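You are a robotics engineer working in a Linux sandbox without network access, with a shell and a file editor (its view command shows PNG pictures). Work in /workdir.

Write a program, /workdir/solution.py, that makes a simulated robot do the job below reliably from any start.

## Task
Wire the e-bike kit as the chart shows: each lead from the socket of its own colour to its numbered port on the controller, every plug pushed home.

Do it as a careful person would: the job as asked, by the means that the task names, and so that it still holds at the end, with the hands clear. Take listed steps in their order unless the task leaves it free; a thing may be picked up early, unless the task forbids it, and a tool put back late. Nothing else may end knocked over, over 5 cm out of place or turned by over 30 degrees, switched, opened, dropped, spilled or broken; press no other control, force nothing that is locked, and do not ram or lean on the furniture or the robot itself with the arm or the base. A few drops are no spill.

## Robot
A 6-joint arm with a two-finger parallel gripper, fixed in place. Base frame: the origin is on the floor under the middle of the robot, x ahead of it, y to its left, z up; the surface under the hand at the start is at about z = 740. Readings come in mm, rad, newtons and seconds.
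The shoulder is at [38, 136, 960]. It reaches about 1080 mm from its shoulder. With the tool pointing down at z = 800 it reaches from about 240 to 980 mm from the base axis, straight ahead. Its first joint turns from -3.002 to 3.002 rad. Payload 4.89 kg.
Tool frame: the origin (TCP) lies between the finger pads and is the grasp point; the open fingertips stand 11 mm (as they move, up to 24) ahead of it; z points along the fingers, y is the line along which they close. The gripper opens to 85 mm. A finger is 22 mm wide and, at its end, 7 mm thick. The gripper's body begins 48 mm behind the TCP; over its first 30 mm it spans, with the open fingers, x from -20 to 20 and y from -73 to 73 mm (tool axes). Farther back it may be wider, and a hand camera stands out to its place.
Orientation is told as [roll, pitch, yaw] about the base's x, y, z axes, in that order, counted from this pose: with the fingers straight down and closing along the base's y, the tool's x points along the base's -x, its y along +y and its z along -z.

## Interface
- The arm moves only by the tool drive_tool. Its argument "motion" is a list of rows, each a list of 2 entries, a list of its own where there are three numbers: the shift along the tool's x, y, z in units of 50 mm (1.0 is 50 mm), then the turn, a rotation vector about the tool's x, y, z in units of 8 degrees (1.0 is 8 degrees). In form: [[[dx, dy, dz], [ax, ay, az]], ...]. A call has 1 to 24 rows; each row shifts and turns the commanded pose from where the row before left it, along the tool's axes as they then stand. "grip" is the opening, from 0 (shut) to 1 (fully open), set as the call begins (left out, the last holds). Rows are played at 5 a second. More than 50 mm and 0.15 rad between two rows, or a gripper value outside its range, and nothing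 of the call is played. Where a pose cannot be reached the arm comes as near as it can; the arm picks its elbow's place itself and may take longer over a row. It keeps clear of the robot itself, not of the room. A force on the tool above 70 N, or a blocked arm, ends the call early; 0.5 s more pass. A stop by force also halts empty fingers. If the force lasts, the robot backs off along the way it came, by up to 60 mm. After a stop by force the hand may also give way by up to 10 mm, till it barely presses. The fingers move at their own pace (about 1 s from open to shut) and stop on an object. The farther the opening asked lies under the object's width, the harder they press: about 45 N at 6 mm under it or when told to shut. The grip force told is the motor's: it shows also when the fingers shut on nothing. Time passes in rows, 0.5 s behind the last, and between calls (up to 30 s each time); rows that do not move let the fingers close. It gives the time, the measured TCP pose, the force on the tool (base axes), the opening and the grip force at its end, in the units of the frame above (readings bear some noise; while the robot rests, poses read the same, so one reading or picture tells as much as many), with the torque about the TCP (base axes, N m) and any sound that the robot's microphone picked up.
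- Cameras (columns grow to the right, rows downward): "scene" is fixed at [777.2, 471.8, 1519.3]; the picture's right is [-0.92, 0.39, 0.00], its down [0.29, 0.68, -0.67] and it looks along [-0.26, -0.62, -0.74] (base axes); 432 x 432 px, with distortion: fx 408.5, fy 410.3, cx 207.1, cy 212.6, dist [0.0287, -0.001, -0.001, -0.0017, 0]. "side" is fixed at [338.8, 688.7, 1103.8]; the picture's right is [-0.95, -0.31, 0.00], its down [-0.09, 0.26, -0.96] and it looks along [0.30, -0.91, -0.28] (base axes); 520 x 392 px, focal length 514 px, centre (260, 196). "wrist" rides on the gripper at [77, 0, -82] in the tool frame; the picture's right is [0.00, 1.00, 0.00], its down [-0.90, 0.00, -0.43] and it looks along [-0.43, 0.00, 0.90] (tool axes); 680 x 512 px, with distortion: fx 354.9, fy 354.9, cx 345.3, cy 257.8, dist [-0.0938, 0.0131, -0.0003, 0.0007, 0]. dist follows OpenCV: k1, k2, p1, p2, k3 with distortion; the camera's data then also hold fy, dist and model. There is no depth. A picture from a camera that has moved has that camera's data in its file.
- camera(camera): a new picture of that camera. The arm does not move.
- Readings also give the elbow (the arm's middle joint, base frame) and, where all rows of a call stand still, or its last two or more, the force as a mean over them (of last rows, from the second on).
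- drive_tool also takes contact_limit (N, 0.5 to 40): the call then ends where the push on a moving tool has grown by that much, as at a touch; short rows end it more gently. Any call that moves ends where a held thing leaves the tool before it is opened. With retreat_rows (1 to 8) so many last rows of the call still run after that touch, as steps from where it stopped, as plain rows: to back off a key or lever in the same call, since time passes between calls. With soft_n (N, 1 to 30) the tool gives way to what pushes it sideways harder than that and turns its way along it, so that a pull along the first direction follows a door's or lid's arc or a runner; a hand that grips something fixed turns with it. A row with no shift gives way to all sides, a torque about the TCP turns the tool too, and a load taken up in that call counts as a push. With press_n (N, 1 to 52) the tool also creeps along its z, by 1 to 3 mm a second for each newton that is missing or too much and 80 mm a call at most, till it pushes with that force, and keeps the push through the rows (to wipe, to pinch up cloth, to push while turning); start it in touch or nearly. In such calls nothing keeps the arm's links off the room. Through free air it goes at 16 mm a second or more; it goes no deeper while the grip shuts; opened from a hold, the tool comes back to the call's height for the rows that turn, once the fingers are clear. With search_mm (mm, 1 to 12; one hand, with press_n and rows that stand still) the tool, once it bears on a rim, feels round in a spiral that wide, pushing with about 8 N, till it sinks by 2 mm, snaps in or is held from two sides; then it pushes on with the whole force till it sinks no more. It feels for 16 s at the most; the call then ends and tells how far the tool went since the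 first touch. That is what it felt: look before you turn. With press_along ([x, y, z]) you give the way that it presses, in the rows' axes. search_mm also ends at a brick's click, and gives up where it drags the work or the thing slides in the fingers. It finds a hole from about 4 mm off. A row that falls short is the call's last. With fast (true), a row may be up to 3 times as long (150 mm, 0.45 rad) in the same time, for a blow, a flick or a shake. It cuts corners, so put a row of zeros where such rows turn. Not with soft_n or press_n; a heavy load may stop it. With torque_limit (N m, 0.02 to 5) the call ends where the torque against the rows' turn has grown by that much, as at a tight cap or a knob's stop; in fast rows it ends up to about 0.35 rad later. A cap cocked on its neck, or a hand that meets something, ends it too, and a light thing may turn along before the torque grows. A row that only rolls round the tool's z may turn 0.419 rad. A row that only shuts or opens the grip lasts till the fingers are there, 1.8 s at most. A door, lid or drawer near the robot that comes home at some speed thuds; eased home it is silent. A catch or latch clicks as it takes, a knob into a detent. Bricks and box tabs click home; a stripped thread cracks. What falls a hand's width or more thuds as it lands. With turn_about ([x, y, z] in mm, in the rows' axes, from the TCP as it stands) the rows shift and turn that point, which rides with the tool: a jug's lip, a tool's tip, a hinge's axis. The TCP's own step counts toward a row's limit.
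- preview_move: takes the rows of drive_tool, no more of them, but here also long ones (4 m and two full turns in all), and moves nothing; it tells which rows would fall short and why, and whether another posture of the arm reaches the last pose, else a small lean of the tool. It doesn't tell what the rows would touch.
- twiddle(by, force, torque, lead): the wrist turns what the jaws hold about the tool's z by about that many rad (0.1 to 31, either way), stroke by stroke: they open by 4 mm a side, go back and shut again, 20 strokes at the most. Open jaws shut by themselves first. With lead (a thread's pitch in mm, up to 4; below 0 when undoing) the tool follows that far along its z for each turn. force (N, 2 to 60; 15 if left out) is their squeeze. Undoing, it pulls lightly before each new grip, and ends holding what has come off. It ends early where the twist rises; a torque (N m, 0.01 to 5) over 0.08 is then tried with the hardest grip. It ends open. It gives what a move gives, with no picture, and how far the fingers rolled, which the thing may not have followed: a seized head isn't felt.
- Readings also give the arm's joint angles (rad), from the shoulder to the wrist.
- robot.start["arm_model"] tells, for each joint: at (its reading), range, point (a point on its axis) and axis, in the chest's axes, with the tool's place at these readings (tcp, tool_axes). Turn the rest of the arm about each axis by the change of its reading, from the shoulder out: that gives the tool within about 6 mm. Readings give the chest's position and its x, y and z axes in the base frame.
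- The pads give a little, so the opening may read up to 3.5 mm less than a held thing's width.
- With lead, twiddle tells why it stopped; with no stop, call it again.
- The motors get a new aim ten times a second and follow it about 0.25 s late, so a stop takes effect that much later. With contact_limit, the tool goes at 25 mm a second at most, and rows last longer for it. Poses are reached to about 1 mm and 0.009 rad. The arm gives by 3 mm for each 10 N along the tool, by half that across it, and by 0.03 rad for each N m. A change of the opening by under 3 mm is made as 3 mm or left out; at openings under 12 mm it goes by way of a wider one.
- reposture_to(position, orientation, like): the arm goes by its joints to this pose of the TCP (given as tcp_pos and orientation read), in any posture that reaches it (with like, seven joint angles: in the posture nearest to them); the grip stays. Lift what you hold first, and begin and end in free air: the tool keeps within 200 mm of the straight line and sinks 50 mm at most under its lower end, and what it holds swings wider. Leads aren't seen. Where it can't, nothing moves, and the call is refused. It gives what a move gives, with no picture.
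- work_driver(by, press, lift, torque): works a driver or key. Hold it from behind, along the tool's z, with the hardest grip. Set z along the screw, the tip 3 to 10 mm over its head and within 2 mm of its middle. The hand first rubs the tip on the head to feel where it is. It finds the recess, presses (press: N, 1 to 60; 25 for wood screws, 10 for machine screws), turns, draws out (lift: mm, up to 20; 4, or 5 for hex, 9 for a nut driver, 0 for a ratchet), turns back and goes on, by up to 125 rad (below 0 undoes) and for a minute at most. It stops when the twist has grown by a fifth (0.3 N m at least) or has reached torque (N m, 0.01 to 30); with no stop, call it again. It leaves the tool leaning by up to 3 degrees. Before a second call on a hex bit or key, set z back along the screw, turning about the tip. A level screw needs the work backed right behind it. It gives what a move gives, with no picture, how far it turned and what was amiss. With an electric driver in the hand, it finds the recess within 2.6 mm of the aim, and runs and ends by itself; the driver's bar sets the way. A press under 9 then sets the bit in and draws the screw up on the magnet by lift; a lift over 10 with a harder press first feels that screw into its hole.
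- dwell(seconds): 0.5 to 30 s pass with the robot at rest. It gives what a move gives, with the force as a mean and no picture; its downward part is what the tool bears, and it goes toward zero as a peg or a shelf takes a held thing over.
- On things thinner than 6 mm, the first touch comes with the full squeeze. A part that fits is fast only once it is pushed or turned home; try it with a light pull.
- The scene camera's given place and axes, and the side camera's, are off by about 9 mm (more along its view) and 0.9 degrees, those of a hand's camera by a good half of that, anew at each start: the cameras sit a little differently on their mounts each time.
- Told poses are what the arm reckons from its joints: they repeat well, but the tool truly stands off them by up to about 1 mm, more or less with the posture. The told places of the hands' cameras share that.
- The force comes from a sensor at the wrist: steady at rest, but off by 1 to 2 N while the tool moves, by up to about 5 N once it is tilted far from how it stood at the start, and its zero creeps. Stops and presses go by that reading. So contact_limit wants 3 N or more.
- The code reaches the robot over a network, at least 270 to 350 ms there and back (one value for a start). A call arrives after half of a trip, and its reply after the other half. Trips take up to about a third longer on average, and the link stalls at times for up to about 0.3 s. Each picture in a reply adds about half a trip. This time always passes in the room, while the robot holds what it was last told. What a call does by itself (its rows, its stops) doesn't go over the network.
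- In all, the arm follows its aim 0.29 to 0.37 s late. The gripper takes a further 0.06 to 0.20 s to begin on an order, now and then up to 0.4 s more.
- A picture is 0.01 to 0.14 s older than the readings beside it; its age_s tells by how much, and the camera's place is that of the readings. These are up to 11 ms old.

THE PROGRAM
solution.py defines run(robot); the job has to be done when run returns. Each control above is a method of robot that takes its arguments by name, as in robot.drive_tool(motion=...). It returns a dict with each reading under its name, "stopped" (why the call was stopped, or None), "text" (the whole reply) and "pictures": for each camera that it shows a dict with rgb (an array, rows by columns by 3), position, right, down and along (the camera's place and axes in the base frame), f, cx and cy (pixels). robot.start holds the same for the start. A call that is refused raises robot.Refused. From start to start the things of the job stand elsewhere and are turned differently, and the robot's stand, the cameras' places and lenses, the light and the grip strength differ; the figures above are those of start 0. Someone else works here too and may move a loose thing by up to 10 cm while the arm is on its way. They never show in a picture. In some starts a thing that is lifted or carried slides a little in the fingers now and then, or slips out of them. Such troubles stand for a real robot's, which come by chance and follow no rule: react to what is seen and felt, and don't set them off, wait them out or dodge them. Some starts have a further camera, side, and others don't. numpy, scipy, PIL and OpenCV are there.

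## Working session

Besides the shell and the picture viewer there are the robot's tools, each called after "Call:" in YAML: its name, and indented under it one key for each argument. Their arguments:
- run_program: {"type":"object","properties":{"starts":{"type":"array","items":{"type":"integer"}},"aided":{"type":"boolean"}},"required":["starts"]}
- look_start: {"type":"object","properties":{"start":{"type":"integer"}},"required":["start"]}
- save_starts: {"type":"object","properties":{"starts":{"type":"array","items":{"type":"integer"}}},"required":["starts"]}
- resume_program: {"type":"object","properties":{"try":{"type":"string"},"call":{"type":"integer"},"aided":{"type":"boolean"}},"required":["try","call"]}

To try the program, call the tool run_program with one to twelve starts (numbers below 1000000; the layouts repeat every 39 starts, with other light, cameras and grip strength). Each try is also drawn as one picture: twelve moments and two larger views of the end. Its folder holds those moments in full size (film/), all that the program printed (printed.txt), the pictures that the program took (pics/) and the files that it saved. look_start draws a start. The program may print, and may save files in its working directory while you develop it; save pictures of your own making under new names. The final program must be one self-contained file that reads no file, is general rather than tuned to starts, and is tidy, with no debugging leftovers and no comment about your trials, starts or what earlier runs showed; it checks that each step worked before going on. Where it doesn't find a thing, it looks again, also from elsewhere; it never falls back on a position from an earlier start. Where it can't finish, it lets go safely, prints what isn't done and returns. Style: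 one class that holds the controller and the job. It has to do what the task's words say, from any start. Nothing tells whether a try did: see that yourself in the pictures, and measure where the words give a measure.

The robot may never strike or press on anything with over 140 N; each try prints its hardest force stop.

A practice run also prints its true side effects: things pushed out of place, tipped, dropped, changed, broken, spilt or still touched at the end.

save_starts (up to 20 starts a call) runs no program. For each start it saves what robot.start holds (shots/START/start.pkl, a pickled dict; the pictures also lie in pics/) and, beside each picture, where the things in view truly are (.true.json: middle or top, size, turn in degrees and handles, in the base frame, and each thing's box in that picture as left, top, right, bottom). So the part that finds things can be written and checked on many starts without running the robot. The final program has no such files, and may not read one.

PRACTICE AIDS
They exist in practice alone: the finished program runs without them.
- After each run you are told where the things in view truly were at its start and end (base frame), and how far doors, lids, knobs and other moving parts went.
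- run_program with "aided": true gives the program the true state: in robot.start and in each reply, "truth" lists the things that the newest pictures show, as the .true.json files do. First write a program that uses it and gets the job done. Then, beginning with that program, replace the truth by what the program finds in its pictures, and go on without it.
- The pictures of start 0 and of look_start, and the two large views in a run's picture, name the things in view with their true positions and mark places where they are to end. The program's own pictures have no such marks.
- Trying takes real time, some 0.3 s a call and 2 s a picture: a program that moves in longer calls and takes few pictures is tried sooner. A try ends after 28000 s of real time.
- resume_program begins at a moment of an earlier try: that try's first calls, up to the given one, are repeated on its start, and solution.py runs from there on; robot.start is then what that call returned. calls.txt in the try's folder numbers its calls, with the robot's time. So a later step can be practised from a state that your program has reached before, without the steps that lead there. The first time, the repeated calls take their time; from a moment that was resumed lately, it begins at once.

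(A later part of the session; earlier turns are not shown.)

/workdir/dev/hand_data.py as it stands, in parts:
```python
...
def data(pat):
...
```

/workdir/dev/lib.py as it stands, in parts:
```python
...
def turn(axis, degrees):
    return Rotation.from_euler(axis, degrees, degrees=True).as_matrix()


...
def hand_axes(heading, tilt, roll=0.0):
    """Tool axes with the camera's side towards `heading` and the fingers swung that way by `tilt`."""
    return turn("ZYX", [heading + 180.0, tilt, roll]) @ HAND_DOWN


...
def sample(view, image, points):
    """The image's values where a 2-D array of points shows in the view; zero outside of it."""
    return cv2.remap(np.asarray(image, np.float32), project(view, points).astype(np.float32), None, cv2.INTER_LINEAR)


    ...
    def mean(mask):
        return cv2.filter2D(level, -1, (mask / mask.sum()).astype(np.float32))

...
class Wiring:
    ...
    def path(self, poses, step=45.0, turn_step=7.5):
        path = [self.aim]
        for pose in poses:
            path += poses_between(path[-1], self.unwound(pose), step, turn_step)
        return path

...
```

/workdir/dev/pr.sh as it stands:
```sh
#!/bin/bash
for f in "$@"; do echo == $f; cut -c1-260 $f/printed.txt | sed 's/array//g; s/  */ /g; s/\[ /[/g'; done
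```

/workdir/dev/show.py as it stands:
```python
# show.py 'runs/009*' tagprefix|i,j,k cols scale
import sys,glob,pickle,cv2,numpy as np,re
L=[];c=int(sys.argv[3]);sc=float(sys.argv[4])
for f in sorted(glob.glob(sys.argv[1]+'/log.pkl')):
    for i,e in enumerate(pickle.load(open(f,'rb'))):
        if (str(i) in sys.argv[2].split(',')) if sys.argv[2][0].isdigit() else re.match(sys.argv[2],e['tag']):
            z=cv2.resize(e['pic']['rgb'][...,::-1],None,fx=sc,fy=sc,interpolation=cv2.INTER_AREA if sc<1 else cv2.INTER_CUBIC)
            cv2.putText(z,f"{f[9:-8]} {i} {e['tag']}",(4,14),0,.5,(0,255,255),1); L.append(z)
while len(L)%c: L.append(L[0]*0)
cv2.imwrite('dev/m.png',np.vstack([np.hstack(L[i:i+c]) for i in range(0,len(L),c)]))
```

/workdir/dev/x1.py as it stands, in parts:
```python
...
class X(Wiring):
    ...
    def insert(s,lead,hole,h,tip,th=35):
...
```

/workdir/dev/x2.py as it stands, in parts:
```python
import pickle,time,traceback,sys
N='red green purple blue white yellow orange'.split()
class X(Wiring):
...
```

Call:
run_program:
  starts: [16,13,7,30]
  aided: true

```text
start 16: the program ran to its end; ended at 1197 s after 590 calls; force stops 0; side effects: none; picture: runs/011_start16/film.png
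truly, at the start (base frame, mm): red lead middle [445.0, -388.0, 743.0]; red plug middle [384.0, -312.0, 746.0], turned 28.0 degrees; red plug middle [420.0, -294.0, 746.0], turned 28.0 degrees; green lead middle [576.0, 240.0, 743.0]; green plug middle [578.0, 142.0, 746.0], turned 14.0 degrees; green plug middle [617.0, 152.0, 746.0], turned 14.0 degrees; purple lead middle [699.0, -468.0, 743.0]; purple plug middle [664.0, -377.0, 746.0], turned 10.0 degrees; purple plug middle [704.0, -371.0, 746.0], turned 10.0 degrees; blue lead middle [371.0, 116.0, 743.0]; blue plug middle [408.0, 26.0, 746.0], turned 36.0 degrees; blue plug middle [441.0, 49.0, 746.0], turned 36.0 degrees; white lead middle [798.0, 252.0, 743.0]; white plug middle [757.0, 163.0, 746.0], turned -12.0 degrees; white plug middle [796.0, 155.0, 746.0], turned -12.0 degrees; yellow lead middle [725.0, 200.0, 743.0]
truly, at the end (base frame, mm): red lead middle [571.0, -2.0, 827.0]; red plug middle [642.0, 26.0, 788.0], turned 104.0 degrees; red plug middle [537.0, -98.0, 800.0], turned -10.0 degrees; green lead middle [601.0, 6.0, 868.0]; green plug middle [537.0, -34.0, 800.0], turned 170.0 degrees; green plug middle [642.0, -27.0, 788.0], turned -79.0 degrees; purple lead middle [578.0, -78.0, 846.0]; purple plug middle [642.0, -78.0, 788.0], turned 105.0 degrees; purple plug middle [537.0, -162.0, 800.0], turned -10.0 degrees; blue lead middle [616.0, -67.0, 863.0]; blue plug middle [537.0, -66.0, 800.0], turned 171.0 degrees; blue plug middle [642.0, -130.0, 788.0], turned -76.0 degrees; white lead middle [571.0, -278.0, 795.0]; white plug middle [537.0, -226.0, 800.0], turned 170.0 degrees; white plug middle [464.0, -303.0, 749.0], turned -102.0 degrees; yellow lead middle [620.0, -154.0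, 857.0]

start 13: the program ran to its end; ended at 1167 s after 546 calls; force stops 0; side effects: none; picture: runs/011_start13/film.png
truly, at the start (base frame, mm): red lead middle [704.0, -464.0, 743.0]; red plug middle [650.0, -383.0, 746.0], turned 22.0 degrees; red plug middle [687.0, -368.0, 746.0], turned 22.0 degrees; green lead middle [802.0, 201.0, 743.0]; green plug middle [781.0, 106.0, 746.0], turned -1.0 degrees; green plug middle [820.0, 105.0, 746.0], turned 0.0 degrees; purple lead middle [827.0, -559.0, 743.0]; purple plug middle [809.0, -464.0, 746.0], turned 5.0 degrees; purple plug middle [849.0, -465.0, 746.0], turned 3.0 degrees; blue lead middle [592.0, 118.0, 743.0]; blue plug middle [576.0, 22.0, 746.0], turned 3.0 degrees; blue plug middle [616.0, 24.0, 746.0], turned 3.0 degrees; white lead middle [988.0, 236.0, 743.0]; white plug middle [948.0, 147.0, 746.0], turned -12.0 degrees; white plug middle [987.0, 138.0, 746.0], turned -12.0 degrees; yellow lead middle [881.0, 227.0, 743.0]
truly, at the end (base frame, mm): red lead middle [770.0, -2.0, 835.0]; red plug middle [842.0, 26.0, 788.0], turned 103.0 degrees; red plug middle [737.0, -98.0, 800.0], turned -10.0 degrees; green lead middle [802.0, 4.0, 869.0]; green plug middle [737.0, -34.0, 800.0], turned 170.0 degrees; green plug middle [842.0, -26.0, 788.0], turned -99.0 degrees; purple lead middle [779.0, -96.0, 819.0]; purple plug middle [737.0, -162.0, 800.0], turned -10.0 degrees; purple plug middle [842.0, -78.0, 788.0], turned 35.0 degrees; blue lead middle [818.0, -65.0, 859.0]; blue plug middle [737.0, -66.0, 800.0], turned 170.0 degrees; blue plug middle [842.0, -130.0, 788.0], turned -100.0 degrees; white lead middle [794.0, -190.0, 805.0]; white plug middle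 [738.0, -226.0, 800.0], turned -170.0 degrees; white plug middle [842.0, -182.0, 788.0], turned 40.0 degrees; yellow lead middle [821.0, -157.0, 860.0]

start 7: the program ran to its end; ended at 1073 s after 494 calls; force stops 0; side effects: orange lead a is still touched; picture: runs/011_start7/film.png
truly, at the start (base frame, mm): red lead middle [544.0, -376.0, 743.0]; red plug middle [482.0, -301.0, 746.0], turned 28.0 degrees; red plug middle [517.0, -282.0, 746.0], turned 28.0 degrees; green lead middle [645.0, 263.0, 743.0]; green plug middle [638.0, 166.0, 746.0], turned 8.0 degrees; green plug middle [677.0, 172.0, 746.0], turned 9.0 degrees; purple lead middle [761.0, -420.0, 743.0]; purple plug middle [768.0, -324.0, 746.0], turned -15.0 degrees; purple plug middle [807.0, -335.0, 746.0], turned -15.0 degrees; blue lead middle [438.0, 262.0, 743.0]; blue plug middle [447.0, 165.0, 746.0], turned 18.0 degrees; blue plug middle [485.0, 178.0, 746.0], turned 18.0 degrees; white lead middle [827.0, 279.0, 743.0]; white plug middle [866.0, 186.0, 746.0], turned 38.0 degrees; white plug middle [892.0, 213.0, 746.0], turned 28.0 degrees; yellow lead middle [809.0, 276.0, 746.0]
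truly, at the end (base frame, mm): red lead middle [621.0, 48.0, 829.0]; red plug middle [692.0, 76.0, 788.0], turned 101.0 degrees; red plug middle [587.0, -48.0, 800.0], turned -10.0 degrees; green lead middle [653.0, 53.0, 869.0]; green plug middle [587.0, 16.0, 800.0], turned 170.0 degrees; green plug middle [692.0, 23.0, 789.0], turned -85.0 degrees; purple lead middle [627.0, -30.0, 847.0]; purple plug middle [692.0, -28.0, 788.0], turned 108.0 degrees; purple plug middle [587.0, -112.0, 800.0], turned -10.0 degrees; blue lead middle [633.0, -60.0, 832.0]; blue plug middle [588.0, -16.0, 800.0], turned 170.0 degrees; blue plug middle [692.0, -80.0, 788.0], turned -54.0 degrees; white lead middle [612.0, -231.0, 793.0]; white plug middle [587.0, -176.0, 800.0], turned 170.0 degrees; white plug middle [502.0, -242.0, 748.0], turned -107.0 degrees; yellow lead middle [668.0, -111.0, 867.0]

start 30: the program ran to its end; ended at 454 s after 207 calls; force stops 0; side effects: blue lead a is still touched; picture: runs/011_start30/film.png
truly, at the start (base frame, mm): red lead middle [699.0, -369.0, 743.0]; red plug middle [630.0, -300.0, 746.0], turned 34.0 degrees; red plug middle [663.0, -278.0, 746.0], turned 34.0 degrees; green lead middle [795.0, 360.0, 743.0]; green plug middle [786.0, 263.0, 746.0], turned 7.0 degrees; green plug middle [826.0, 268.0, 746.0], turned 7.0 degrees; purple lead middle [958.0, -407.0, 743.0]; purple plug middle [905.0, -325.0, 746.0], turned 22.0 degrees; purple plug middle [942.0, -311.0, 746.0], turned 22.0 degrees; blue lead middle [623.0, 205.0, 743.0]; blue plug middle [602.0, 110.0, 746.0], turned 0.0 degrees; blue plug middle [642.0, 110.0, 746.0], turned 0.0 degrees; white lead middle [1028.0, 316.0, 743.0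]; white plug middle [1013.0, 220.0, 746.0], turned 4.0 degrees; white plug middle [1053.0, 222.0, 746.0], turned 4.0 degrees; yellow lead middle [922.0, 354.0, 743.0]
truly, at the end (base frame, mm): red lead middle [777.0, 91.0, 812.0]; red plug middle [842.0, 126.0, 788.0], turned 90.0 degrees; red plug middle [737.0, 2.0, 800.0], turned -11.0 degrees; green lead middle [801.0, 106.0, 866.0]; green plug middle [737.0, 66.0, 800.0], turned 170.0 degrees; green plug middle [842.0, 73.0, 789.0], turned -62.0 degrees; purple lead middle [786.0, 20.0, 830.0]; purple plug middle [842.0, 22.0, 788.0], turned 125.0 degrees; purple plug middle [737.0, -62.0, 800.0], turned -10.0 degrees; blue lead middle [705.0, -31.0, 801.0]; blue plug middle [734.0, 36.0, 800.0], turned 168.0 degrees; blue plug middle [570.0, -32.0, 748.0], turned -174.0 degrees; white lead middle [1028.0, 316.0, 743.0]; white plug middle [1013.0, 220.0, 746.0], turned 4.0 degrees; white plug middle [1053.0, 222.0, 746.0], turned 4.0 degrees; yellow lead middle [922.0, 354.0, 743.0]
```

```bash
cd /workdir; dev/pr.sh runs/011_start30 | cut -c1-200;  dev/pr.sh runs/011_start16 | cut -c1-170
```

```text
== runs/011_start30
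[38 p7] [737.1 -29.3 740. -0.5] [1.3 0.5 -9.2] [2 0 4 1 6 3 5]
[57 p11] red [-70.8 -250.1 5.5] h123 p0 s0.99 c1 [8. 8.] [-104.3 -272. 5.5] h123 p0 s0.99 c-1 [8. 8.] [([-105, -272, 6], 90), ([-72, -249, 6], 90)]
[71 p11] held [-63.4 -260.9 74.9 123.2 46.8 0.4] [11.8 0. 39.8] 43.2 11.5 c 1
[87 p12] over 2 170 [([-117, -54, 12], 64), ([1, 31, 76], 3)]
[93 p12] push 20 True depth 8.8 [0.1 -0.4] [0.2, 0.4, -1.2] True [([-117, -53, 12], 64), ([1, 31, 60], 2)]
[105 p14] red [-116.3 -52.9 11.2] h179 p25 s0.99 c-1 [8. 8.] [([-117, -53, 12], 64), ([0, 31, 60], 1)]
[118 p14] held [-107.4 -53.1 80.1 178.8 30.3 0. ] [11.8 0. 40.2] 35.0 12.6 c -1
[128 p15] over 7 260 [([105, 154, 66], 0), ([0, 31, 60], 1)]
[134 p15] push 20 True depth 9.8 [-1.1 1. ] [-3.4, 0.5, 4.7] True [([103, 156, 48], 1), ([0, 31, 60], 1)]
[147 p17] green [46. 294.3 5.5] h-84 p0 s0.92 c1 [8. 8.] [85.5 299. 5.5] h-84 p0 s0.91 c-1 [8. 8.] [([46, 293, 6], 90), ([86, 298, 6], 90)]
[160 p17] held [44.6 309.8 72.8 276.5 55.6 -0. ] [8.4 0. 42.2] 34.5 11.1 c 1
[178 p18] over 0 170 [([0, 96, 76], 0), ([-117, 22, 12], 64)]
[185 p18] push 20 True depth 8.6 [-0.5 -0.6] [-0.5, -0.1, -1.5] True [([-1, 95, 60], 1), ([-117, 23, 12], 64)]
[197 p20] green [-117. 22.9 11.7] h175 p22 s0.82 c-1 [8. 8.] [([-1, 95, 60], 1), ([-117, 23, 12], 64)]
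[209 p20] held [-111. 22.4 80.4 175.3 25. -0. ] [13.5 0. 38. ] 42.9 11.8 c -1
[220 p21] over 8 260 [([-1, 95, 60], 1), ([105, 103, 67], 4)]
[226 p21] push 20 True depth 5.8 [-0.9 -0.6] [-3.4, -2.7, 2.9] False [([-1, 95, 60], 1), ([104, 102, 52], 4)]
[229 p21] push 26 True depth 9.8 [-0.8 -0.2] [-6.3, -2.0, 6.2] True [([-1, 95, 60], 1), ([104, 103, 49], 4)]
[247 p23] purple [207.9 -280.7 6.9] h113 p-12 s0.98 c1 [8. 8.] [170.8 -295.2 6.6] h111 p-10 s0.97 c-1 [8. 8.] [([171, -294, 6], 90), ([207, -280, 6], 90)]
[255 p25] purple [171.4 -294.4 8.7] h113 p8 s0.99 c-1 [8. 8.] [208. -280.1 8.6] h112 p7 s0.99 c1 [8. 8.] [([171, -294, 6], 90), ([207, -280, 6], 90)]
[270 p25] held [172.5 -297.2 75.6 113.3 0. 0. ] [26.4 0. 20.6] 82.1 11.5 c -1
[270 p25] lay
[296 p27] purple [-129.4 -105. 5.5] h-94 p0 s1.00 c-1 [8. 8.] [-182.6 -106.6 5.5] h-98 p0 s1.00 c1 [8. 8.] [([-129, -106, 6], 89), ([-183, -108, 6], 90)]
[309 p27] held [-180.2 -90.7 72.8 262.3 55.1 0.5] [8.9 0. 42.7] 34.9 11.5 c 1
[327 p28] over 4 170 [([-107, -111, 14], 58), ([-1, -32, 77], 3)]
[333 p28] push 20 True depth 8.1 [0.1 -0.4] [-0.3, 0.7, -1.6] True [([-106, -110, 14], 58), ([0, -33, 60], 1)]
[345 p30] purple [-105.8 -109.9 13.8] h174 p33 s0.85 c-1 [8. 8.] [([-106, -110, 14], 58), ([0, -33, 60], 1)]
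[358 p30] held [-99.8 -110.6 83.7 174.1 22.3 0. ] [12.4 0. 40.9] 34.8 11.8 c -1
[368 p31] over 9 260 [([106, 51, 65], 2), ([0, -33, 60], 1)]
[374 p31] push 20 True depth 9.5 [-0.3 0.3] [-0.5, -0.4, 4.9] True [([104, 52, 48], 1), ([0, -33, 60], 0)]
[386 p33] blue [-97.1 139.4 5.5] h-91 p0 s0.97 c-1 [8. 8.] [-137. 139.6 5.5] h-90 p0 s0.96 c1 [8. 8.] [([-136, 138, 6], 90), ([-96, 138, 6], 90)]
[400 p33] held [-135.8 155.5 72.7 269.3 55.1 0. ] [8.9 0. 42.6] 34.9 11.5 c 1
[418 p34] over 1 170 [([-1, 65, 77], 9), ([-168, -10, 10], 73)]
[424 p34] push 20 True depth -0.0 [0.5 0.2] [-1.1, 0.5, -2.0] False [([-1, 64, 69], 13), ([-167, -9, 10], 75)]
[429 p34] push 20 True depth 0.4 [0.2 -0.3] [-0.8, 0.9, -2.7] False [([1, 63, 69], 18), ([-167, -8, 10], 75)]
[435 p34] push 20 True depth 2.4 [-0.2 -0.6] [-1.1, 1.2, -0.8] False [([-5, 64, 68], 25), ([-167, -7, 9], 76)]
[440 p34] push 20 True depth 3.6 [-0.3 0.4] [-1.2, 0.8, -2.2] False [([2, 64, 67], 31), ([-166, -5, 9], 78)]
[444 p34] push 26 True depth 6.5 [0.2 -0.3] [-0.7, 1.2, -0.6] False [([3, 63, 65], 39), ([-166, -5, 8], 78)]
[450 p34] push 20 True depth 6.6 [-1.1 0.9] [-1.5, 0.6, -1.3] False [([-9, 66, 65], 40), ([-167, -4, 9], 77)]
[454 p34] push 26 True depth 13.8 [2.7 -0.4] [-1.7, 0.7, -1.2] False [([-4, 65, 60], 57), ([-167, -4, 8], 79)]
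Setback: the plug did not go in.
[454 p35] recover [-19. 67.5 72.3 169.7 -36.1 0.4] 11.5
Traceback (most recent call last):
 File "solution.py", line 909, in wire
 self.recover(lead)
 ~~~~~~~~~~~~^^^^^^
 File "solution.py", line 958, in recover
 s.tag='setback'; s.picture(); s.tag='look'; s.say('recover',s.pose(),s.reading['opening']); super().recover(lead)
 ~~~~~~~~~~~~~~~^^^^^^
 File "solution.py", line 889, in recover
 self.attempt(self.move, self.drawn_in(shifted(self.aim, 40 * UP)), step=10)
 ~~~~~~~~~~~~^^^^^^^^^^^^^^^^^^^^^^^^^^^^^^^^^^^^^^^^^^^^^^^^^^^^^^^^^^^^^^^
TypeError: Wiring.attempt() got multiple values for argument 'step'
[454 p35] END 6
 
== runs/011_start16
[38 p7] [537.1 -130. 740.7 -0.1] [-4. -1.9 -2.5] [2 0 4 1 6 3 5]
[57 p11] red [-116.6 -165.2 5.5] h117 p0 s1.00 c1 [8. 8.] [-152.3 -183.4 5.5] h117 p0 s1.00 c-1 [8. 8.] [([-153, -182, 5], 90), ([-117, -164, 5], 90)]
[71 p11] held [-109.3 -179.1 72.2 116.9 55.2 -0.3] [8.5 0. 42.4] 34.8 11.7 c 1
[86 p12] over 2 170 [([-119, -44, 11], 64), ([0, 32, 76], 1)]
[92 p12] push 20 True depth 9.4 [-0.4 0. ] [-0.6, 1.1, 3.5] True [([-117, -42, 11], 64), ([0, 32, 59], 0)]
[104 p14] red [-116.5 -42.6 11.9] h175 p25 s1.00 c-1 [8. 8.] [([-117, -42, 11], 64), ([0, 32, 59], 0)]
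[117 p14] held [-108. -43.4 80.9 174.9 29.5 0. ] [11.6 0. 40. ] 35.2 12.3 c -1
[127 p15] over 7 260 [([105, 156, 66], 0), ([0, 32, 59], 0)]
[134 p15] push 20 True depth 9.7 [-0.5 -0.5] [-1.4, 0.5, 4.8] True [([105, 156, 47], 0), ([0, 32, 59], 0)]
[146 p17] green [79.5 282.3 5.5] h-77 p0 s0.99 c-1 [8. 8.] [40.5 273.4 5.5] h-78 p0 s0.93 c1 [8. 8.] [([40, 272, 5], 90), ([79, 282, 5], 90)]
[160 p17] held [36.7 289. 72.4 282.5 55.2 0.2] [8.9 0. 42.6] 34.8 11.7 c 1
[179 p18] over 0 170 [([0, 95, 76], 1), ([-117, 23, 11], 63)]
[186 p18] push 20 True depth 9.5 [-0.4 0. ] [-2.4, 1.6, 2.9] True [([0, 96, 59], 1), ([-116, 24, 11], 63)]
[198 p20] green [-115.7 23.2 11.4] h174 p25 s0.98 c-1 [8. 8.] [([0, 96, 59], 0), ([-116, 24, 11], 63)]
[211 p20] held [-110.5 22.7 80.4 174.1 22.4 0. ] [14.2 0. 36.9] 43.2 12.3 c -1
[222 p21] over 8 260 [([0, 96, 59], 0), ([105, 105, 66], 2)]
[228 p21] push 20 True depth 10.3 [-0.1 -0.4] [-1.2, 2.6, 5.7] True [([0, 96, 59], 0), ([105, 103, 47], 2)]
[245 p23] purple [167. -241.6 5.5] h100 p0 s1.00 c1 [8. 8.] [127.6 -248. 5.5] h99 p0 s1.00 c-1 [8. 8.] [([127, -247, 5], 90), ([167, -241, 5], 90)]
[259 p23] held [168.1 -253.9 73.9 99.7 47. 0. ] [11.1 0. 39.3] 43.0 11.7 c 1
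[276 p24] over 4 170 [([-112, -110, 11], 63), ([0, -32, 76], 0)]
[283 p24] push 20 True depth 9.1 [-0.2 0.1] [-3.8, 3.4, 4.0] True [([-111, -109, 12], 62), ([0, -32, 59], 1)]
[296 p26] purple [-110.8 -109.2 12.2] h178 p28 s1.00 c-1 [8. 8.] [([-111, -109, 12], 62), ([0, -32, 59], 0)]
[309 p26] held [-103. -109.5 81.5 177.9 27.2 0. ] [11.8 0. 40.6] 34.7 12.3 c -1
[319 p27] over 9 260 [([105, 52, 65], 0), ([0, -32, 59], 0)]
[325 p27] push 20 True depth 9.9 [-0.3 0.1] [-1.0, 1.9, 4.7] True [([105, 52, 47], 0), ([0, -32, 59], 0)]
[338 p29] blue [-97.1 179.4 5.5] h-55 p0 s1.00 c-1 [8. 8.] [-129.8 156.6 5.5] h-55 p0 s1.00 c1 [8. 8.] [([-129, 156, 5], 90), ([-96, 179, 5], 90)]
[352 p29] held [-138.5 170.7 72.2 305.4 55.5 0.2] [8.9 0. 43.1] 34.7 11.7 c 1
[371 p30] over 1 170 [([0, 63, 75], 1), ([-165, -6, 9], 72)]
[378 p30] push 20 True depth 9.1 [-0.3 -0.3] [-0.4, 1.5, 3.4] True [([0, 64, 59], 0), ([-164, -6, 9], 75)]
[390 p32] blue [-163.8 -6.2 9.2] h-172 p14 s1.00 c-1 [8. 8.] [([0, 64, 59], 0), ([-164, -6, 9], 75)]
[403 p32] held [-151.7 -4.6 76.2 187.5 41.1 0. ] [12.4 0. 40. ] 35.0 12.3 c -1
[413 p33] over 10 260 [([0, 64, 59], 0), ([105, 0, 66], 0)]
[419 p33] push 20 True depth 10.1 [-0.3 -0.1] [-1.8, 2.5, 4.9] True [([0, 64, 59], 0), ([105, 0, 47], 0)]
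[432 p35] white [258.7 286.3 5.5] h-103 p0 s0.83 c-1 [8. 8.] [219.7 294.7 5.5] h-102 p0 s0.75 c1 [8. 8.] [([219, 293, 5], 90), ([258, 285, 5], 90)]
[446 p35] held [223.7 309.5 72.5 257.3 54.9 0. ] [8.5 0. 42. ] 35.1 11.2 c 1
[465 p36] over 6 170 [([2, -96, 76], 1), ([-72, -172, 8], 77)]
[471 p36] push 20 True depth 9.6 [-0.1 -0.1] [-1.5, 2.2, 3.4] True [([0, -96, 59], 0), ([-72, -172, 8], 78)]
[484 p38] white [-70.6 -172.3 5.5] h-1 p0 s0.84 c1 [8. 8.] [([0, -96, 59], 0), ([-72, -172, 8], 78)]
[498 p40] white [-71.5 -171.9 8.7] h-178 p11 s0.88 c1 [8. 8.] [([0, -96, 59], 0), ([-72, -172, 8], 78)]
[516 p40] held [-68.6 -171.8 75.8 182.1 0. 0. ] [26.6 0. 21.9] 79.1 11.2 c 1
[516 p40] lay
[533 p42] white [([0, -96, 59], 0), ([-71, -162, 8], 77)]
[550 p45] white [-70.9 -161.9 8.9] h175 p11 s0.85 c1 [8. 8.] [([0, -96, 59], 0), ([-71, -162, 8], 77)]
[569 p45] held [-68. -162.2 76. 175.4 0. 0. ] [26.3 0. 21.4] 78.6 11.2 c 1
[569 p45] lay
[587 p47] white [([0, -96, 59], 0), ([-90, -165, 7], 81)]
[598 p50] white [-89.8 -164.5 8.1] h174 p9 s0.90 c-1 [8. 8.] [([0, -96, 59], 0), ([-90, -165, 7], 81)]
[612 p50] held [-86.8 -164.8 75. 174.4 0. 0. ] [27.3 0. 21. ] 81.6 11.2 c -1
[612 p50] lay
[629 p52] white [([0, -96, 59], 0), ([-75, -161, 7], 79)]
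[641 p55] white [-74.8 -161.5 8.3] h174 p13 s0.81 c-1 [8. 8.] [([0, -96, 59], 0), ([-75, -161, 7], 79)]
[654 p55] held [-71.9 -161.8 75.5 174.5 0. 0. ] [26.7 0. 22.2] 77.1 11.2 c -1
[654 p55] lay
[671 p57] white [([0, -96, 59], 0), ([-82, -165, 7], 80)]
[684 p60] white [-81.6 -164.7 8.7] h175 p9 s0.93 c-1 [8. 8.] [([0, -96, 59], 0), ([-82, -165, 7], 80)]
[697 p60] held [-78.6 -164.9 75.7 174.8 0. 0. ] [27. 0. 19.9] 81.4 11.2 c -1
[697 p60] lay
[714 p62] white [([0, -96, 59], 0), ([-82, -162, 7], 80)]
[726 p65] white [-81.2 -162.7 8.5] h174 p9 s0.88 c-1 [8. 8.] [([0, -96, 59], 0), ([-82, -162, 7], 80)]
[739 p65] held [-78.3 -163. 75.5 173.9 0. 0. ] [26.6 0. 22. ] 80.8 11.7 c -1
[739 p65] lay
[758 p67] yellow [166.4 236.6 5.5] h-115 p0 s0.97 c-1 [8. 8.] 
[773 p67] held [164.7 243.3 77. 274.6 29.9 -6.2] [16.1 0. 34.4] 63.5 11.7 c -1
[773 p67] lay
[800 p69] yellow [-129.2 -107. 7.1] h-92 p10 s0.99 c-1 [8. 8.] [-237.3 -71.8 5.5] h-125 p0 s0.97 c1 [8. 9.] 
[815 p69] held [-228. -58.8 72.3 235.1 55.2 -0. ] [8.9 0. 42.6] 34.9 11.7 c 1
[833 p70] over 3 170 
[839 p70] push 20 True depth 9.1 [-0.3 -0.2] [-0.2, 0.5, 4.7] True 
[852 p72] yellow 
[863 p75] yellow [-98.7 -62.6 15.1] h153 p36 s1.00 c-1 [8. 8.] 
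[876 p75] held [-94.4 -64.8 85.4 153.4 18.7 0. ] [11.2 0. 40.6] 34.6 12.1 c -1
[887 p76] over 12 260 
[893 p76] push 20 True depth 10.0 [-0.2 -0.5] [-0.5, 0.7, 5.6] True 
[910 p78] orange [70.4 -248.6 5.5] h94 p0 s1.00 c1 [8. 8.] [30.4 -251.3 5.5] h94 p0 s0.99 c-1 [8. 8.] 
[924 p78] held [71.1 -261. 73.7 93.9 46.7 -0.1] [11.3 0. 39.3] 43.3 11.2 c 1
[940 p79] over 5 170 
[947 p79] push 20 True depth 8.9 [-0.2 -0.2] [-4.3, 1.6, 4.2] True 
[959 p81] orange [-75.3 -135. 7.6] h175 p18 s0.85 c1 [8. 8.] 
[967 p83] orange [-76.6 -134.2 8. ] h175 p15 s0.99 c-1 [8. 8.] 
[980 p83] held [-73.7 -134.5 75.3 174.9 0. 0. ] [25.9 0. 23.4] 75.1 11.2 c -1
[980 p83] lay
[997 p85] orange [-68.5 -137. 6.9] h176 p17 s0.93 c-1 [8. 8.] 
[1005 p87] orange [-70.5 -136.6 8.4] h176 p14 s0.99 c-1 [8. 8.] 
[1018 p87] held [-67.6 -136.8 75.7 175.8 0. 0. ] [26.8 0. 22.8] 76.1 11.2 c -1
[1018 p87] lay
[1035 p89] orange [-70.6 -144.9 8.6] h180 p13 s0.97 c-1 [8. 8.] 
[1042 p91] orange [-71.8 -144.6 8.4] h179 p13 s0.99 c-1 [8. 8.] 
[1055 p91] held [-68.8 -144.6 75.6 179.5 0. 0. ] [26.8 0. 22. ] 76.8 11.2 c -1
[1055 p91] lay
[1072 p93] orange [-70.2 -139.4 8.2] h177 p14 s0.97 c-1 [8. 8.] 
[1080 p95] orange [-71.2 -139. 8.7] h177 p13 s0.99 c-1 [8. 8.] 
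[1092 p95] held [-68.3 -139.2 75.9 176.9 0. 0. ] [26.9 0. 23. ] 76.6 11.2 c -1
[1092 p95] lay
[1109 p97] orange 
[1121 p100] orange [-73.9 -133. 7.2] h174 p12 s1.00 c-1 [8. 8.] 
[1133 p100] held [-71. -133.3 74.4 174.2 0. 0. ] [26.2 0. 22.7] 77.8 11.2 c -1
[1133 p100] lay
[1150 p102] orange 
[1162 p105] orange [-76. -133.5 7.8] h174 p13 s1.00 c-1 [8. 8.] 
[1176 p105] held [-73.1 -133.8 75. 174.1 0. 0. ] [26.1 0. 22.9] 77.0 11.2 c -1
[1176 p105] lay
[1197 p108] check 12
Traceback (most recent call last):
 File "solution.py", line 908, in wire
 if lead in self.unfinished() and not self.attempt(self.advance, lead):
 ~~~~~~~~~~~~^^^^^^^^^^^^^^^^^^^^
 File "solution.py", line 897, in attempt
 step(*arguments, **options)
 ~~~~^^^^^^^^^^^^^^^^^^^^^^^
 File "solution.py", line 960, in advance
 if s.reading['time']>LIMIT: raise KeyError('time')
 ^^^^^^^^^^^^^^^^^^^^^^
KeyError: 'time'
[1197 p108] END 12
 
```

```bash
cd /workdir && python3 dev/show.py 'runs/011_start16' 12,18,24,30,36,73,79,106,107 3 0.8; dev/pr.sh runs/011_start7 runs/011_start13 | grep -v "push.* True \[(\|push.* True $\|held" | sed 's/\[(\[.*//' | cut -c1-150 | awk 'NR%1==0' | paste -sd'|' | cut -c1-9000
```

```text
== runs/011_start7|[38 p7] [587.2 -79.4 741.4 -0.4] [3.5 3.5 -4.1] [2 0 4 1 6 3 5]|[58 p11] red [-67.5 -204.5 5.5] h117 p0 s0.99 c1 [8. 8.] [-103.1 -222.8 5.5] h117 p0 s0.99 c-1 [8. 8.] |[89 p12] over 2 170 |[108 p14] red [-120. -45.7 11. ] h178 p25 s0.90 c-1 [8. 8.] |[133 p15] over 7 260 |[152 p17] green [48.2 246.8 5.5] h-83 p0 s0.92 c1 [8. 8.] [87.4 251.9 5.5] h-82 p0 s0.87 c-1 [8. 8.] |[186 p18] over 0 170 |[206 p20] green [-115.1 23.6 11. ] h173 p13 s0.78 c-1 [8. 8.] |[219 p20] lay|[236 p22] green [-113.2 16.6 11.5] h170 p22 s0.91 c-1 [8. 8.] |[261 p23] over 8 260 |[285 p25] purple [221.8 -254.4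 5.5] h74 p0 s0.98 c1 [8. 8.] [183.2 -243.5 5.5] h74 p0 s0.98 c-1 [8. 8.] |[318 p26] over 4 170 |[337 p28] purple [-110.5 -108.9 11.3] h176 p28 s0.86 c-1 [8. 8.] |[361 p29] over 9 260 |[381 p31] blue [-142.5 244.6 5.5] h-72 p0 s0.99 c1 [8. 8.] [-104.2 256.8 5.5] h-73 p0 s0.99 c-1 [8. 8.] |[416 p32] over 1 170 |[435 p34] blue [-136.6 13.4 11.5] h173 p25 s0.99 c-1 [8. 8.] |[461 p35] over 10 260 |[481 p37] white [276.8 268.7 5.5] h-57 p0 s0.91 c1 [8. 8.] [302.2 295. 5.5] h-61 p0 s0.87 c-1 [8. 8.] |[515 p38] over 6 170 |[534 p40] white |[546 p43] white [-76.2 -159.5 8.8] h177 p13 s0.92 c-1 [8. 8.] |[560 p43] lay|[577 p45] white |[595 p48] white [-69.9 -161.6 8.1] h176 p16 s0.76 c-1 [8. 8.] |[614 p48] lay|[632 p50] white |[644 p53] white [-74.5 -162.7 7.6] h175 p16 s0.88 c-1 [8. 8.] |[658 p53] lay|[675 p55] white |[688 p58] white [-73.8 -163.2 8.9] h175 p12 s0.88 c-1 [8. 8.] |[702 p58] lay|[719 p60] white |[732 p63] white [-85. -164.9 7.8] h174 p11 s0.96 c-1 [8. 8.] |[746 p63] lay|[763 p65] white |[776 p68] white [-76.4 -159.9 8.7] h173 p12 s0.95 c-1 [8. 8.] |[790 p68] lay|[809 p70] yellow [116. 321.1 5.5] h-145 p0 s0.98 c1 [8. 8.] [170.6 271.1 5.5] h-123 p0 s0.93 c-1 [8. 8.] |[843 p71] over 3 170 |[862 p73] yellow |[875 p76] yellow [-107.3 -74.1 11.1] h169 p25 s0.99 c1 [8. 8.] |[900 p77] over 12 260 |[924 p79] orange [78.7 -290.7 5.5] h86 p0 s0.97 c1 [8. 8.] [38.6 -288.1 5.5] h86 p0 s0.95 c-1 [8. 8.] |[938 p79] lay|[965 p81] orange [-130.4 25.8 5.5] h90 p0 s0.98 c-1 [8. 8.] |[998 p82] over 5 190 |[1018 p84] orange [-109.8 -13.3 11.4] h-178 p33 s0.76 c1 [8. 8.] |[1042 p85] over 13 260 |[1048 p85] push 20 True depth 1.9 [0. -0.5] [0.1, -1.4, 3.0] False |[1053 p85] push 20 True depth 5.3 [1. -0.3] [0.4, -1.4, 4.3] False |[1056 p85] push 26 True depth 6.2 [0.7 -0.7] [0.6, -1.2,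 2.6] False |[1062 p85] push 20 True depth 1.3 [-0.9 0.7] [-0.5, -1.0, 2.4] False |[1067 p85] push 20 True depth 1.7 [-0.3 -0.3] [-0.3, -1.8, 3.7] False |[1072 p85] push 20 True depth 1.5 [0.5 0.2] [0.0, -1.4, 3.3] False |Setback: the plug did not go in.|[1072 p86] recover [102.4 -173.6 73. 259.9 -34.8 -0.2] 11.8|Traceback (most recent call last):| File "solution.py", line 909, in wire| self.recover(lead)| ~~~~~~~~~~~~^^^^^^| File "solution.py", line 958, in recover| s.tag='setback'; s.picture(); s.tag='look'; s.say('recover',s.pose(),s.reading['opening']); super().recover(lead)| ~~~~~~~~~~~~~~~^^^^^^| File "solution.py", line 889, in recover| self.attempt(self.move, self.drawn_in(shifted(self.aim, 40 * UP)), step=10)| ~~~~~~~~~~~~^^^^^^^^^^^^^^^^^^^^^^^^^^^^^^^^^^^^^^^^^^^^^^^^^^^^^^^^^^^^^^^|TypeError: Wiring.attempt() got multiple values for argument 'step'|[1072 p86] END 12| |== runs/011_start13|[39 p7] [736.3 -129.9 739.8 -0.1] [-1.1 -0.8 2.2] [2 0 4 1 6 3 5]|[60 p11] red [-49.1 -239.5 5.5] h112 p0 s1.00 c1 [8. 8.] [-86.2 -254.4 5.5] h112 p0 s1.00 c-1 [8. 8.] |[90 p12] over 2 170 |[110 p14] red [-117.2 -42.2 11.4] h175 p24 s1.00 c-1 [8. 8.] |[134 p15] over 7 260 |[153 p17] green [42.5 237.1 5.5] h-92 p0 s0.93 c1 [8. 8.] [82.3 236.3 5.5] h-92 p0 s0.92 c-1 [8. 8.] |[185 p18] over 0 170 |[205 p20] green [-115.3 18.5 13. ] h177 p26 s0.98 c-1 [8. 8.] |[228 p21] over 8 260 |[253 p23] purple [112.5 -335.7 5.5] h91 p0 s0.98 c1 [8. 14.] [72.5 -334.9 5.5] h89 p0 s0.98 c-1 [12. 8.] |[269 p23] lay|[295 p25] purple |[311 p28] purple [-240.4 -53.7 5.5] h151 p0 s0.95 c-1 [9. 8.] |[319 p30] purple [-240. -54.5 5.5] h149 p0 s1.00 c1 [8. 8.] |[347 p31] over 4 170 |[367 p33] purple |[379 p36] purple [-69.6 -80.3 18.1] h-144 p45 s1.00 c-1 [8. 8.] |[402 p37] over 9 260 |[421 p39] blue [-121.7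 153.9 5.5] h-88 p0 s0.99 c-1 [8. 8.] [-161.7 152.1 5.5] h-88 p0 s0.98 c1 [8. 8.] |[455 p40] over 1 170 |[474 p42] blue [-162.1 -20.5 9.3] h-162 p13 s0.99 c1 [8. 8.] |[499 p43] over 10 260 |[520 p45] white [211.3 278.1 9.5] h-99 p-13 s0.93 c1 [8. 8.] [249.9 269.3 9.1] h-102 p-6 s0.91 c-1 [8. 8.] |[528 p47] white [249.3 270. 8.8] h-103 p-3 s0.96 c-1 [8. 8.] [210.8 277.8 8.5] h-102 p-5 s0.90 c1 [8. 8.] |[544 p47] lay|[571 p49] white [-189.2 -47.4 5.5] h90 p0 s0.96 c-1 [8. 8.] |[604 p50] over 6 190 |[609 p50] push 20 True depth 0.2 [-0.3 -0.7] [0.7, 0.9, -0.3] False |[615 p50] push 20 True depth 5.4 [0.8 -0.2] [-0.5, 0.1, -1.7] False |[631 p52] white [-130.1 -28.8 20.7] h-174 p14 s0.87 c1 [8. 8.] |[656 p53] over 11 260 |[676 p55] yellow [114.2 265.5 5.5] h-95 p0 s0.97 c1 [8. 8.] [153.3 261.9 5.5] h-92 p0 s0.95 c-1 [8. 8.] |[709 p56] over 3 170 |[728 p58] yellow [-160.5 -51.7 9.8] h180 p16 s1.00 c-1 [8. 8.] |[752 p59] over 12 260 |[772 p61] orange [-136.1 -20.2 5.5] h-93 p0 s0.99 c1 [8. 8.] |[805 p62] over 5 170 |[824 p64] orange [-119.7 -100.4 5.5] h172 p0 s0.89 c-1 [8. 8.] |[838 p64] lay|[855 p66] orange [-130.9 -135.6 5.5] h-173 p0 s0.99 c-1 [8. 8.] |[869 p66] lay|[886 p68] orange [-130. -135. 5.5] h-174 p0 s0.99 c-1 [8. 8.] |[899 p68] lay|[917 p70] orange [-130.2 -134.7 5.5] h-174 p0 s0.99 c-1 [8. 8.] |[930 p70] lay|[947 p72] orange [-129.7 -135.2 5.5] h-173 p0 s0.99 c1 [8. 8.] |[960 p72] lay|[977 p74] orange [-130.1 -134.2 5.5] h-174 p0 s0.99 c-1 [8. 8.] |[991 p74] lay|[1012 p77] check 13|[1020 p79] orange [-131.3 -135.6 5.5] h-174 p0 s0.99 c1 [8. 8.] |[1033 p79] lay|[1050 p81] orange [-129.9 -134.8 5.5] h-174 p0 s0.99 c-1 [8. 8.] |[1064 p81] lay|[1081 p83] orange [-129.1 -134.6 5.5] h-174 p0 s0.99 c-1 [8. 8.] |[1094 p83] lay|[1111 p85] orange [-130.2 -134.6 5.5] h-174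 p0 s0.99 c-1 [8. 8.] |[1125 p85] lay|[1143 p87] orange [-131.2 -134.6 5.5] h-174 p0 s0.99 c-1 [8. 8.] |[1156 p87] lay|Traceback (most recent call last):| File "solution.py", line 908, in wire| if lead in self.unfinished() and not self.attempt(self.advance, lead):| ~~~~~~~~~~~~^^^^^^^^^^^^^^^^^^^^| File "solution.py", line 897, in attempt| step(*arguments, **options)| ~~~~^^^^^^^^^^^^^^^^^^^^^^^| File "solution.py", line 960, in advance| if s.reading['time']>LIMIT: raise KeyError('time')| ^^^^^^^^^^^^^^^^^^^^^^|KeyError: 'time'|[1167 p87] END 13| 
```

View /workdir/dev/m.png

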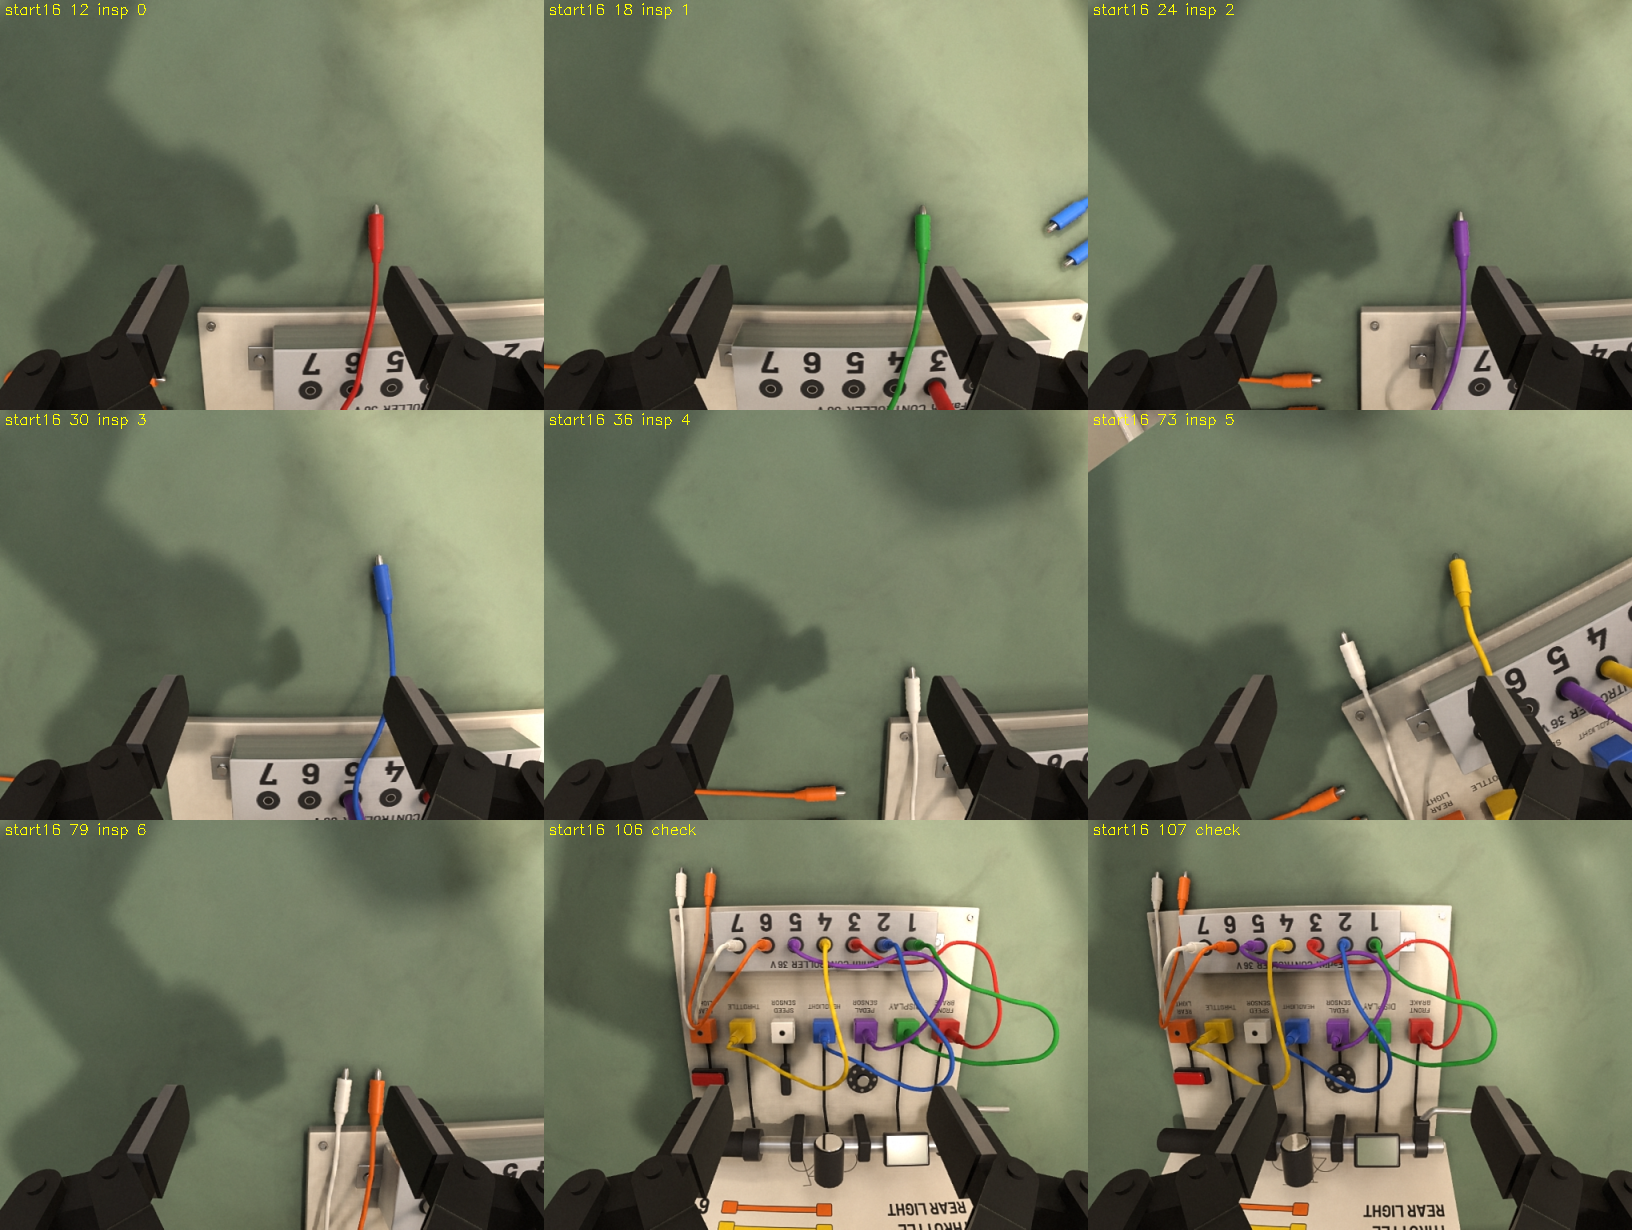

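```bash
cd /workdir && cat > dev/t_piv.py <<'E'
import sys; sys.path.insert(0,'dev')
from hand_data import *
N='red green purple blue white yellow orange'.split()
W=[]
for n,e,lead,v,tr in data('runs/01[01]*'):
    h=e['held']; ax=np.array([np.sin(np.radians(h.angle)),0,np.cos(np.radians(h.angle))]); lat=np.array([ax[2],0,-ax[0]]); P=v.pose; R=hand_axes(*P[3:])
    T=[(((t['centre']-e['frame'][:3])@turn('z',e['frame'][3])-P[:3])@R,t) for t in e['truth'] if t['name']==N[lead]+' plug']
    if not T: continue
    c,t=min(T,key=lambda t:np.linalg.norm(t[0]))
    if t['tilt']>4: print(n,e['tag'],P[3],t)
    lv=np.log(v.rgb+12.).astype(np.float32); G=np.linalg.norm(ndimage.gaussian_filter(lv,(.9,1.5,0),order=(1,0,0)),axis=2)
    U=np.arange(-30,30,.1); r=np.interp(U,[-24.5,-24,-15,-14.5,13,15.5,16,22,24],[3.1,3.1,4.3,5.3,5.3,5.,2.5,2.5,1.5]); A=np.radians(np.arange(-50,51,10))
    pts=h.tip+(U[:,None,None]-24)*ax+r[:,None,None]*(np.cos(A)[:,None]*lat+np.sin(A)[:,None]*[0,1,0])
    g=sample(v,G,P[:3]+pts@R.T).mean(1)
    col=np.repeat(np.clip(g*1100,0,255).astype(np.uint8)[::-1,None],20,1); cv2.putText(col,str(t['tilt']),(3,12),0,.45,255); cv2.putText(col,N[lead][0],(3,26),0,.45,255); W.append((t['tilt'],col))
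W.sort(key=lambda w:w[0]); im=np.hstack([w[1] for w in W]); im[::50,::4]=255
cv2.imwrite('dev/m.png',im)
E
python3 dev/t_piv.py
```

```text
start0 over 3 1 270.39943259507356 {'name': 'blue plug', 'centre': [537.0, -116.0, 828.0], 'size': [11.0, 11.0, 48.0], 'yaw': -89.0, 'tilt': 5, 'foot_top_z': [804.0, 852.0]}
start0 over 0 2 269.99836213848204 {'name': 'red plug', 'centre': [538.0, -148.0, 827.0], 'size': [11.0, 11.0, 48.0], 'yaw': 90.0, 'tilt': 5, 'foot_top_z': [803.0, 851.0]}
start13 over 1 0 269.8989607032892 {'name': 'green plug', 'centre': [738.0, -33.0, 827.0], 'size': [11.0, 11.0, 48.0], 'yaw': -89.0, 'tilt': 5, 'foot_top_z': [802.0, 851.0]}
start30 over 3 1 170.0445138405428 {'name': 'blue plug', 'centre': [737.0, 36.0, 817.0], 'size': [11.0, 11.0, 48.0], 'yaw': 170.0, 'tilt': 9, 'foot_top_z': [792.0, 841.0]}
start7 over 1 8 259.97559974787043 {'name': 'green plug', 'centre': [693.0, 23.0, 807.0], 'size': [11.0, 11.0, 48.0], 'yaw': -83.0, 'tilt': 5, 'foot_top_z': [783.0, 831.0]}
start7 over 2 4 170.13581747135737 {'name': 'purple plug', 'centre': [586.0, -112.0, 819.0], 'size': [11.0, 11.0, 48.0], 'yaw': -11.0, 'tilt': 5, 'foot_top_z': [794.0, 843.0]}
```

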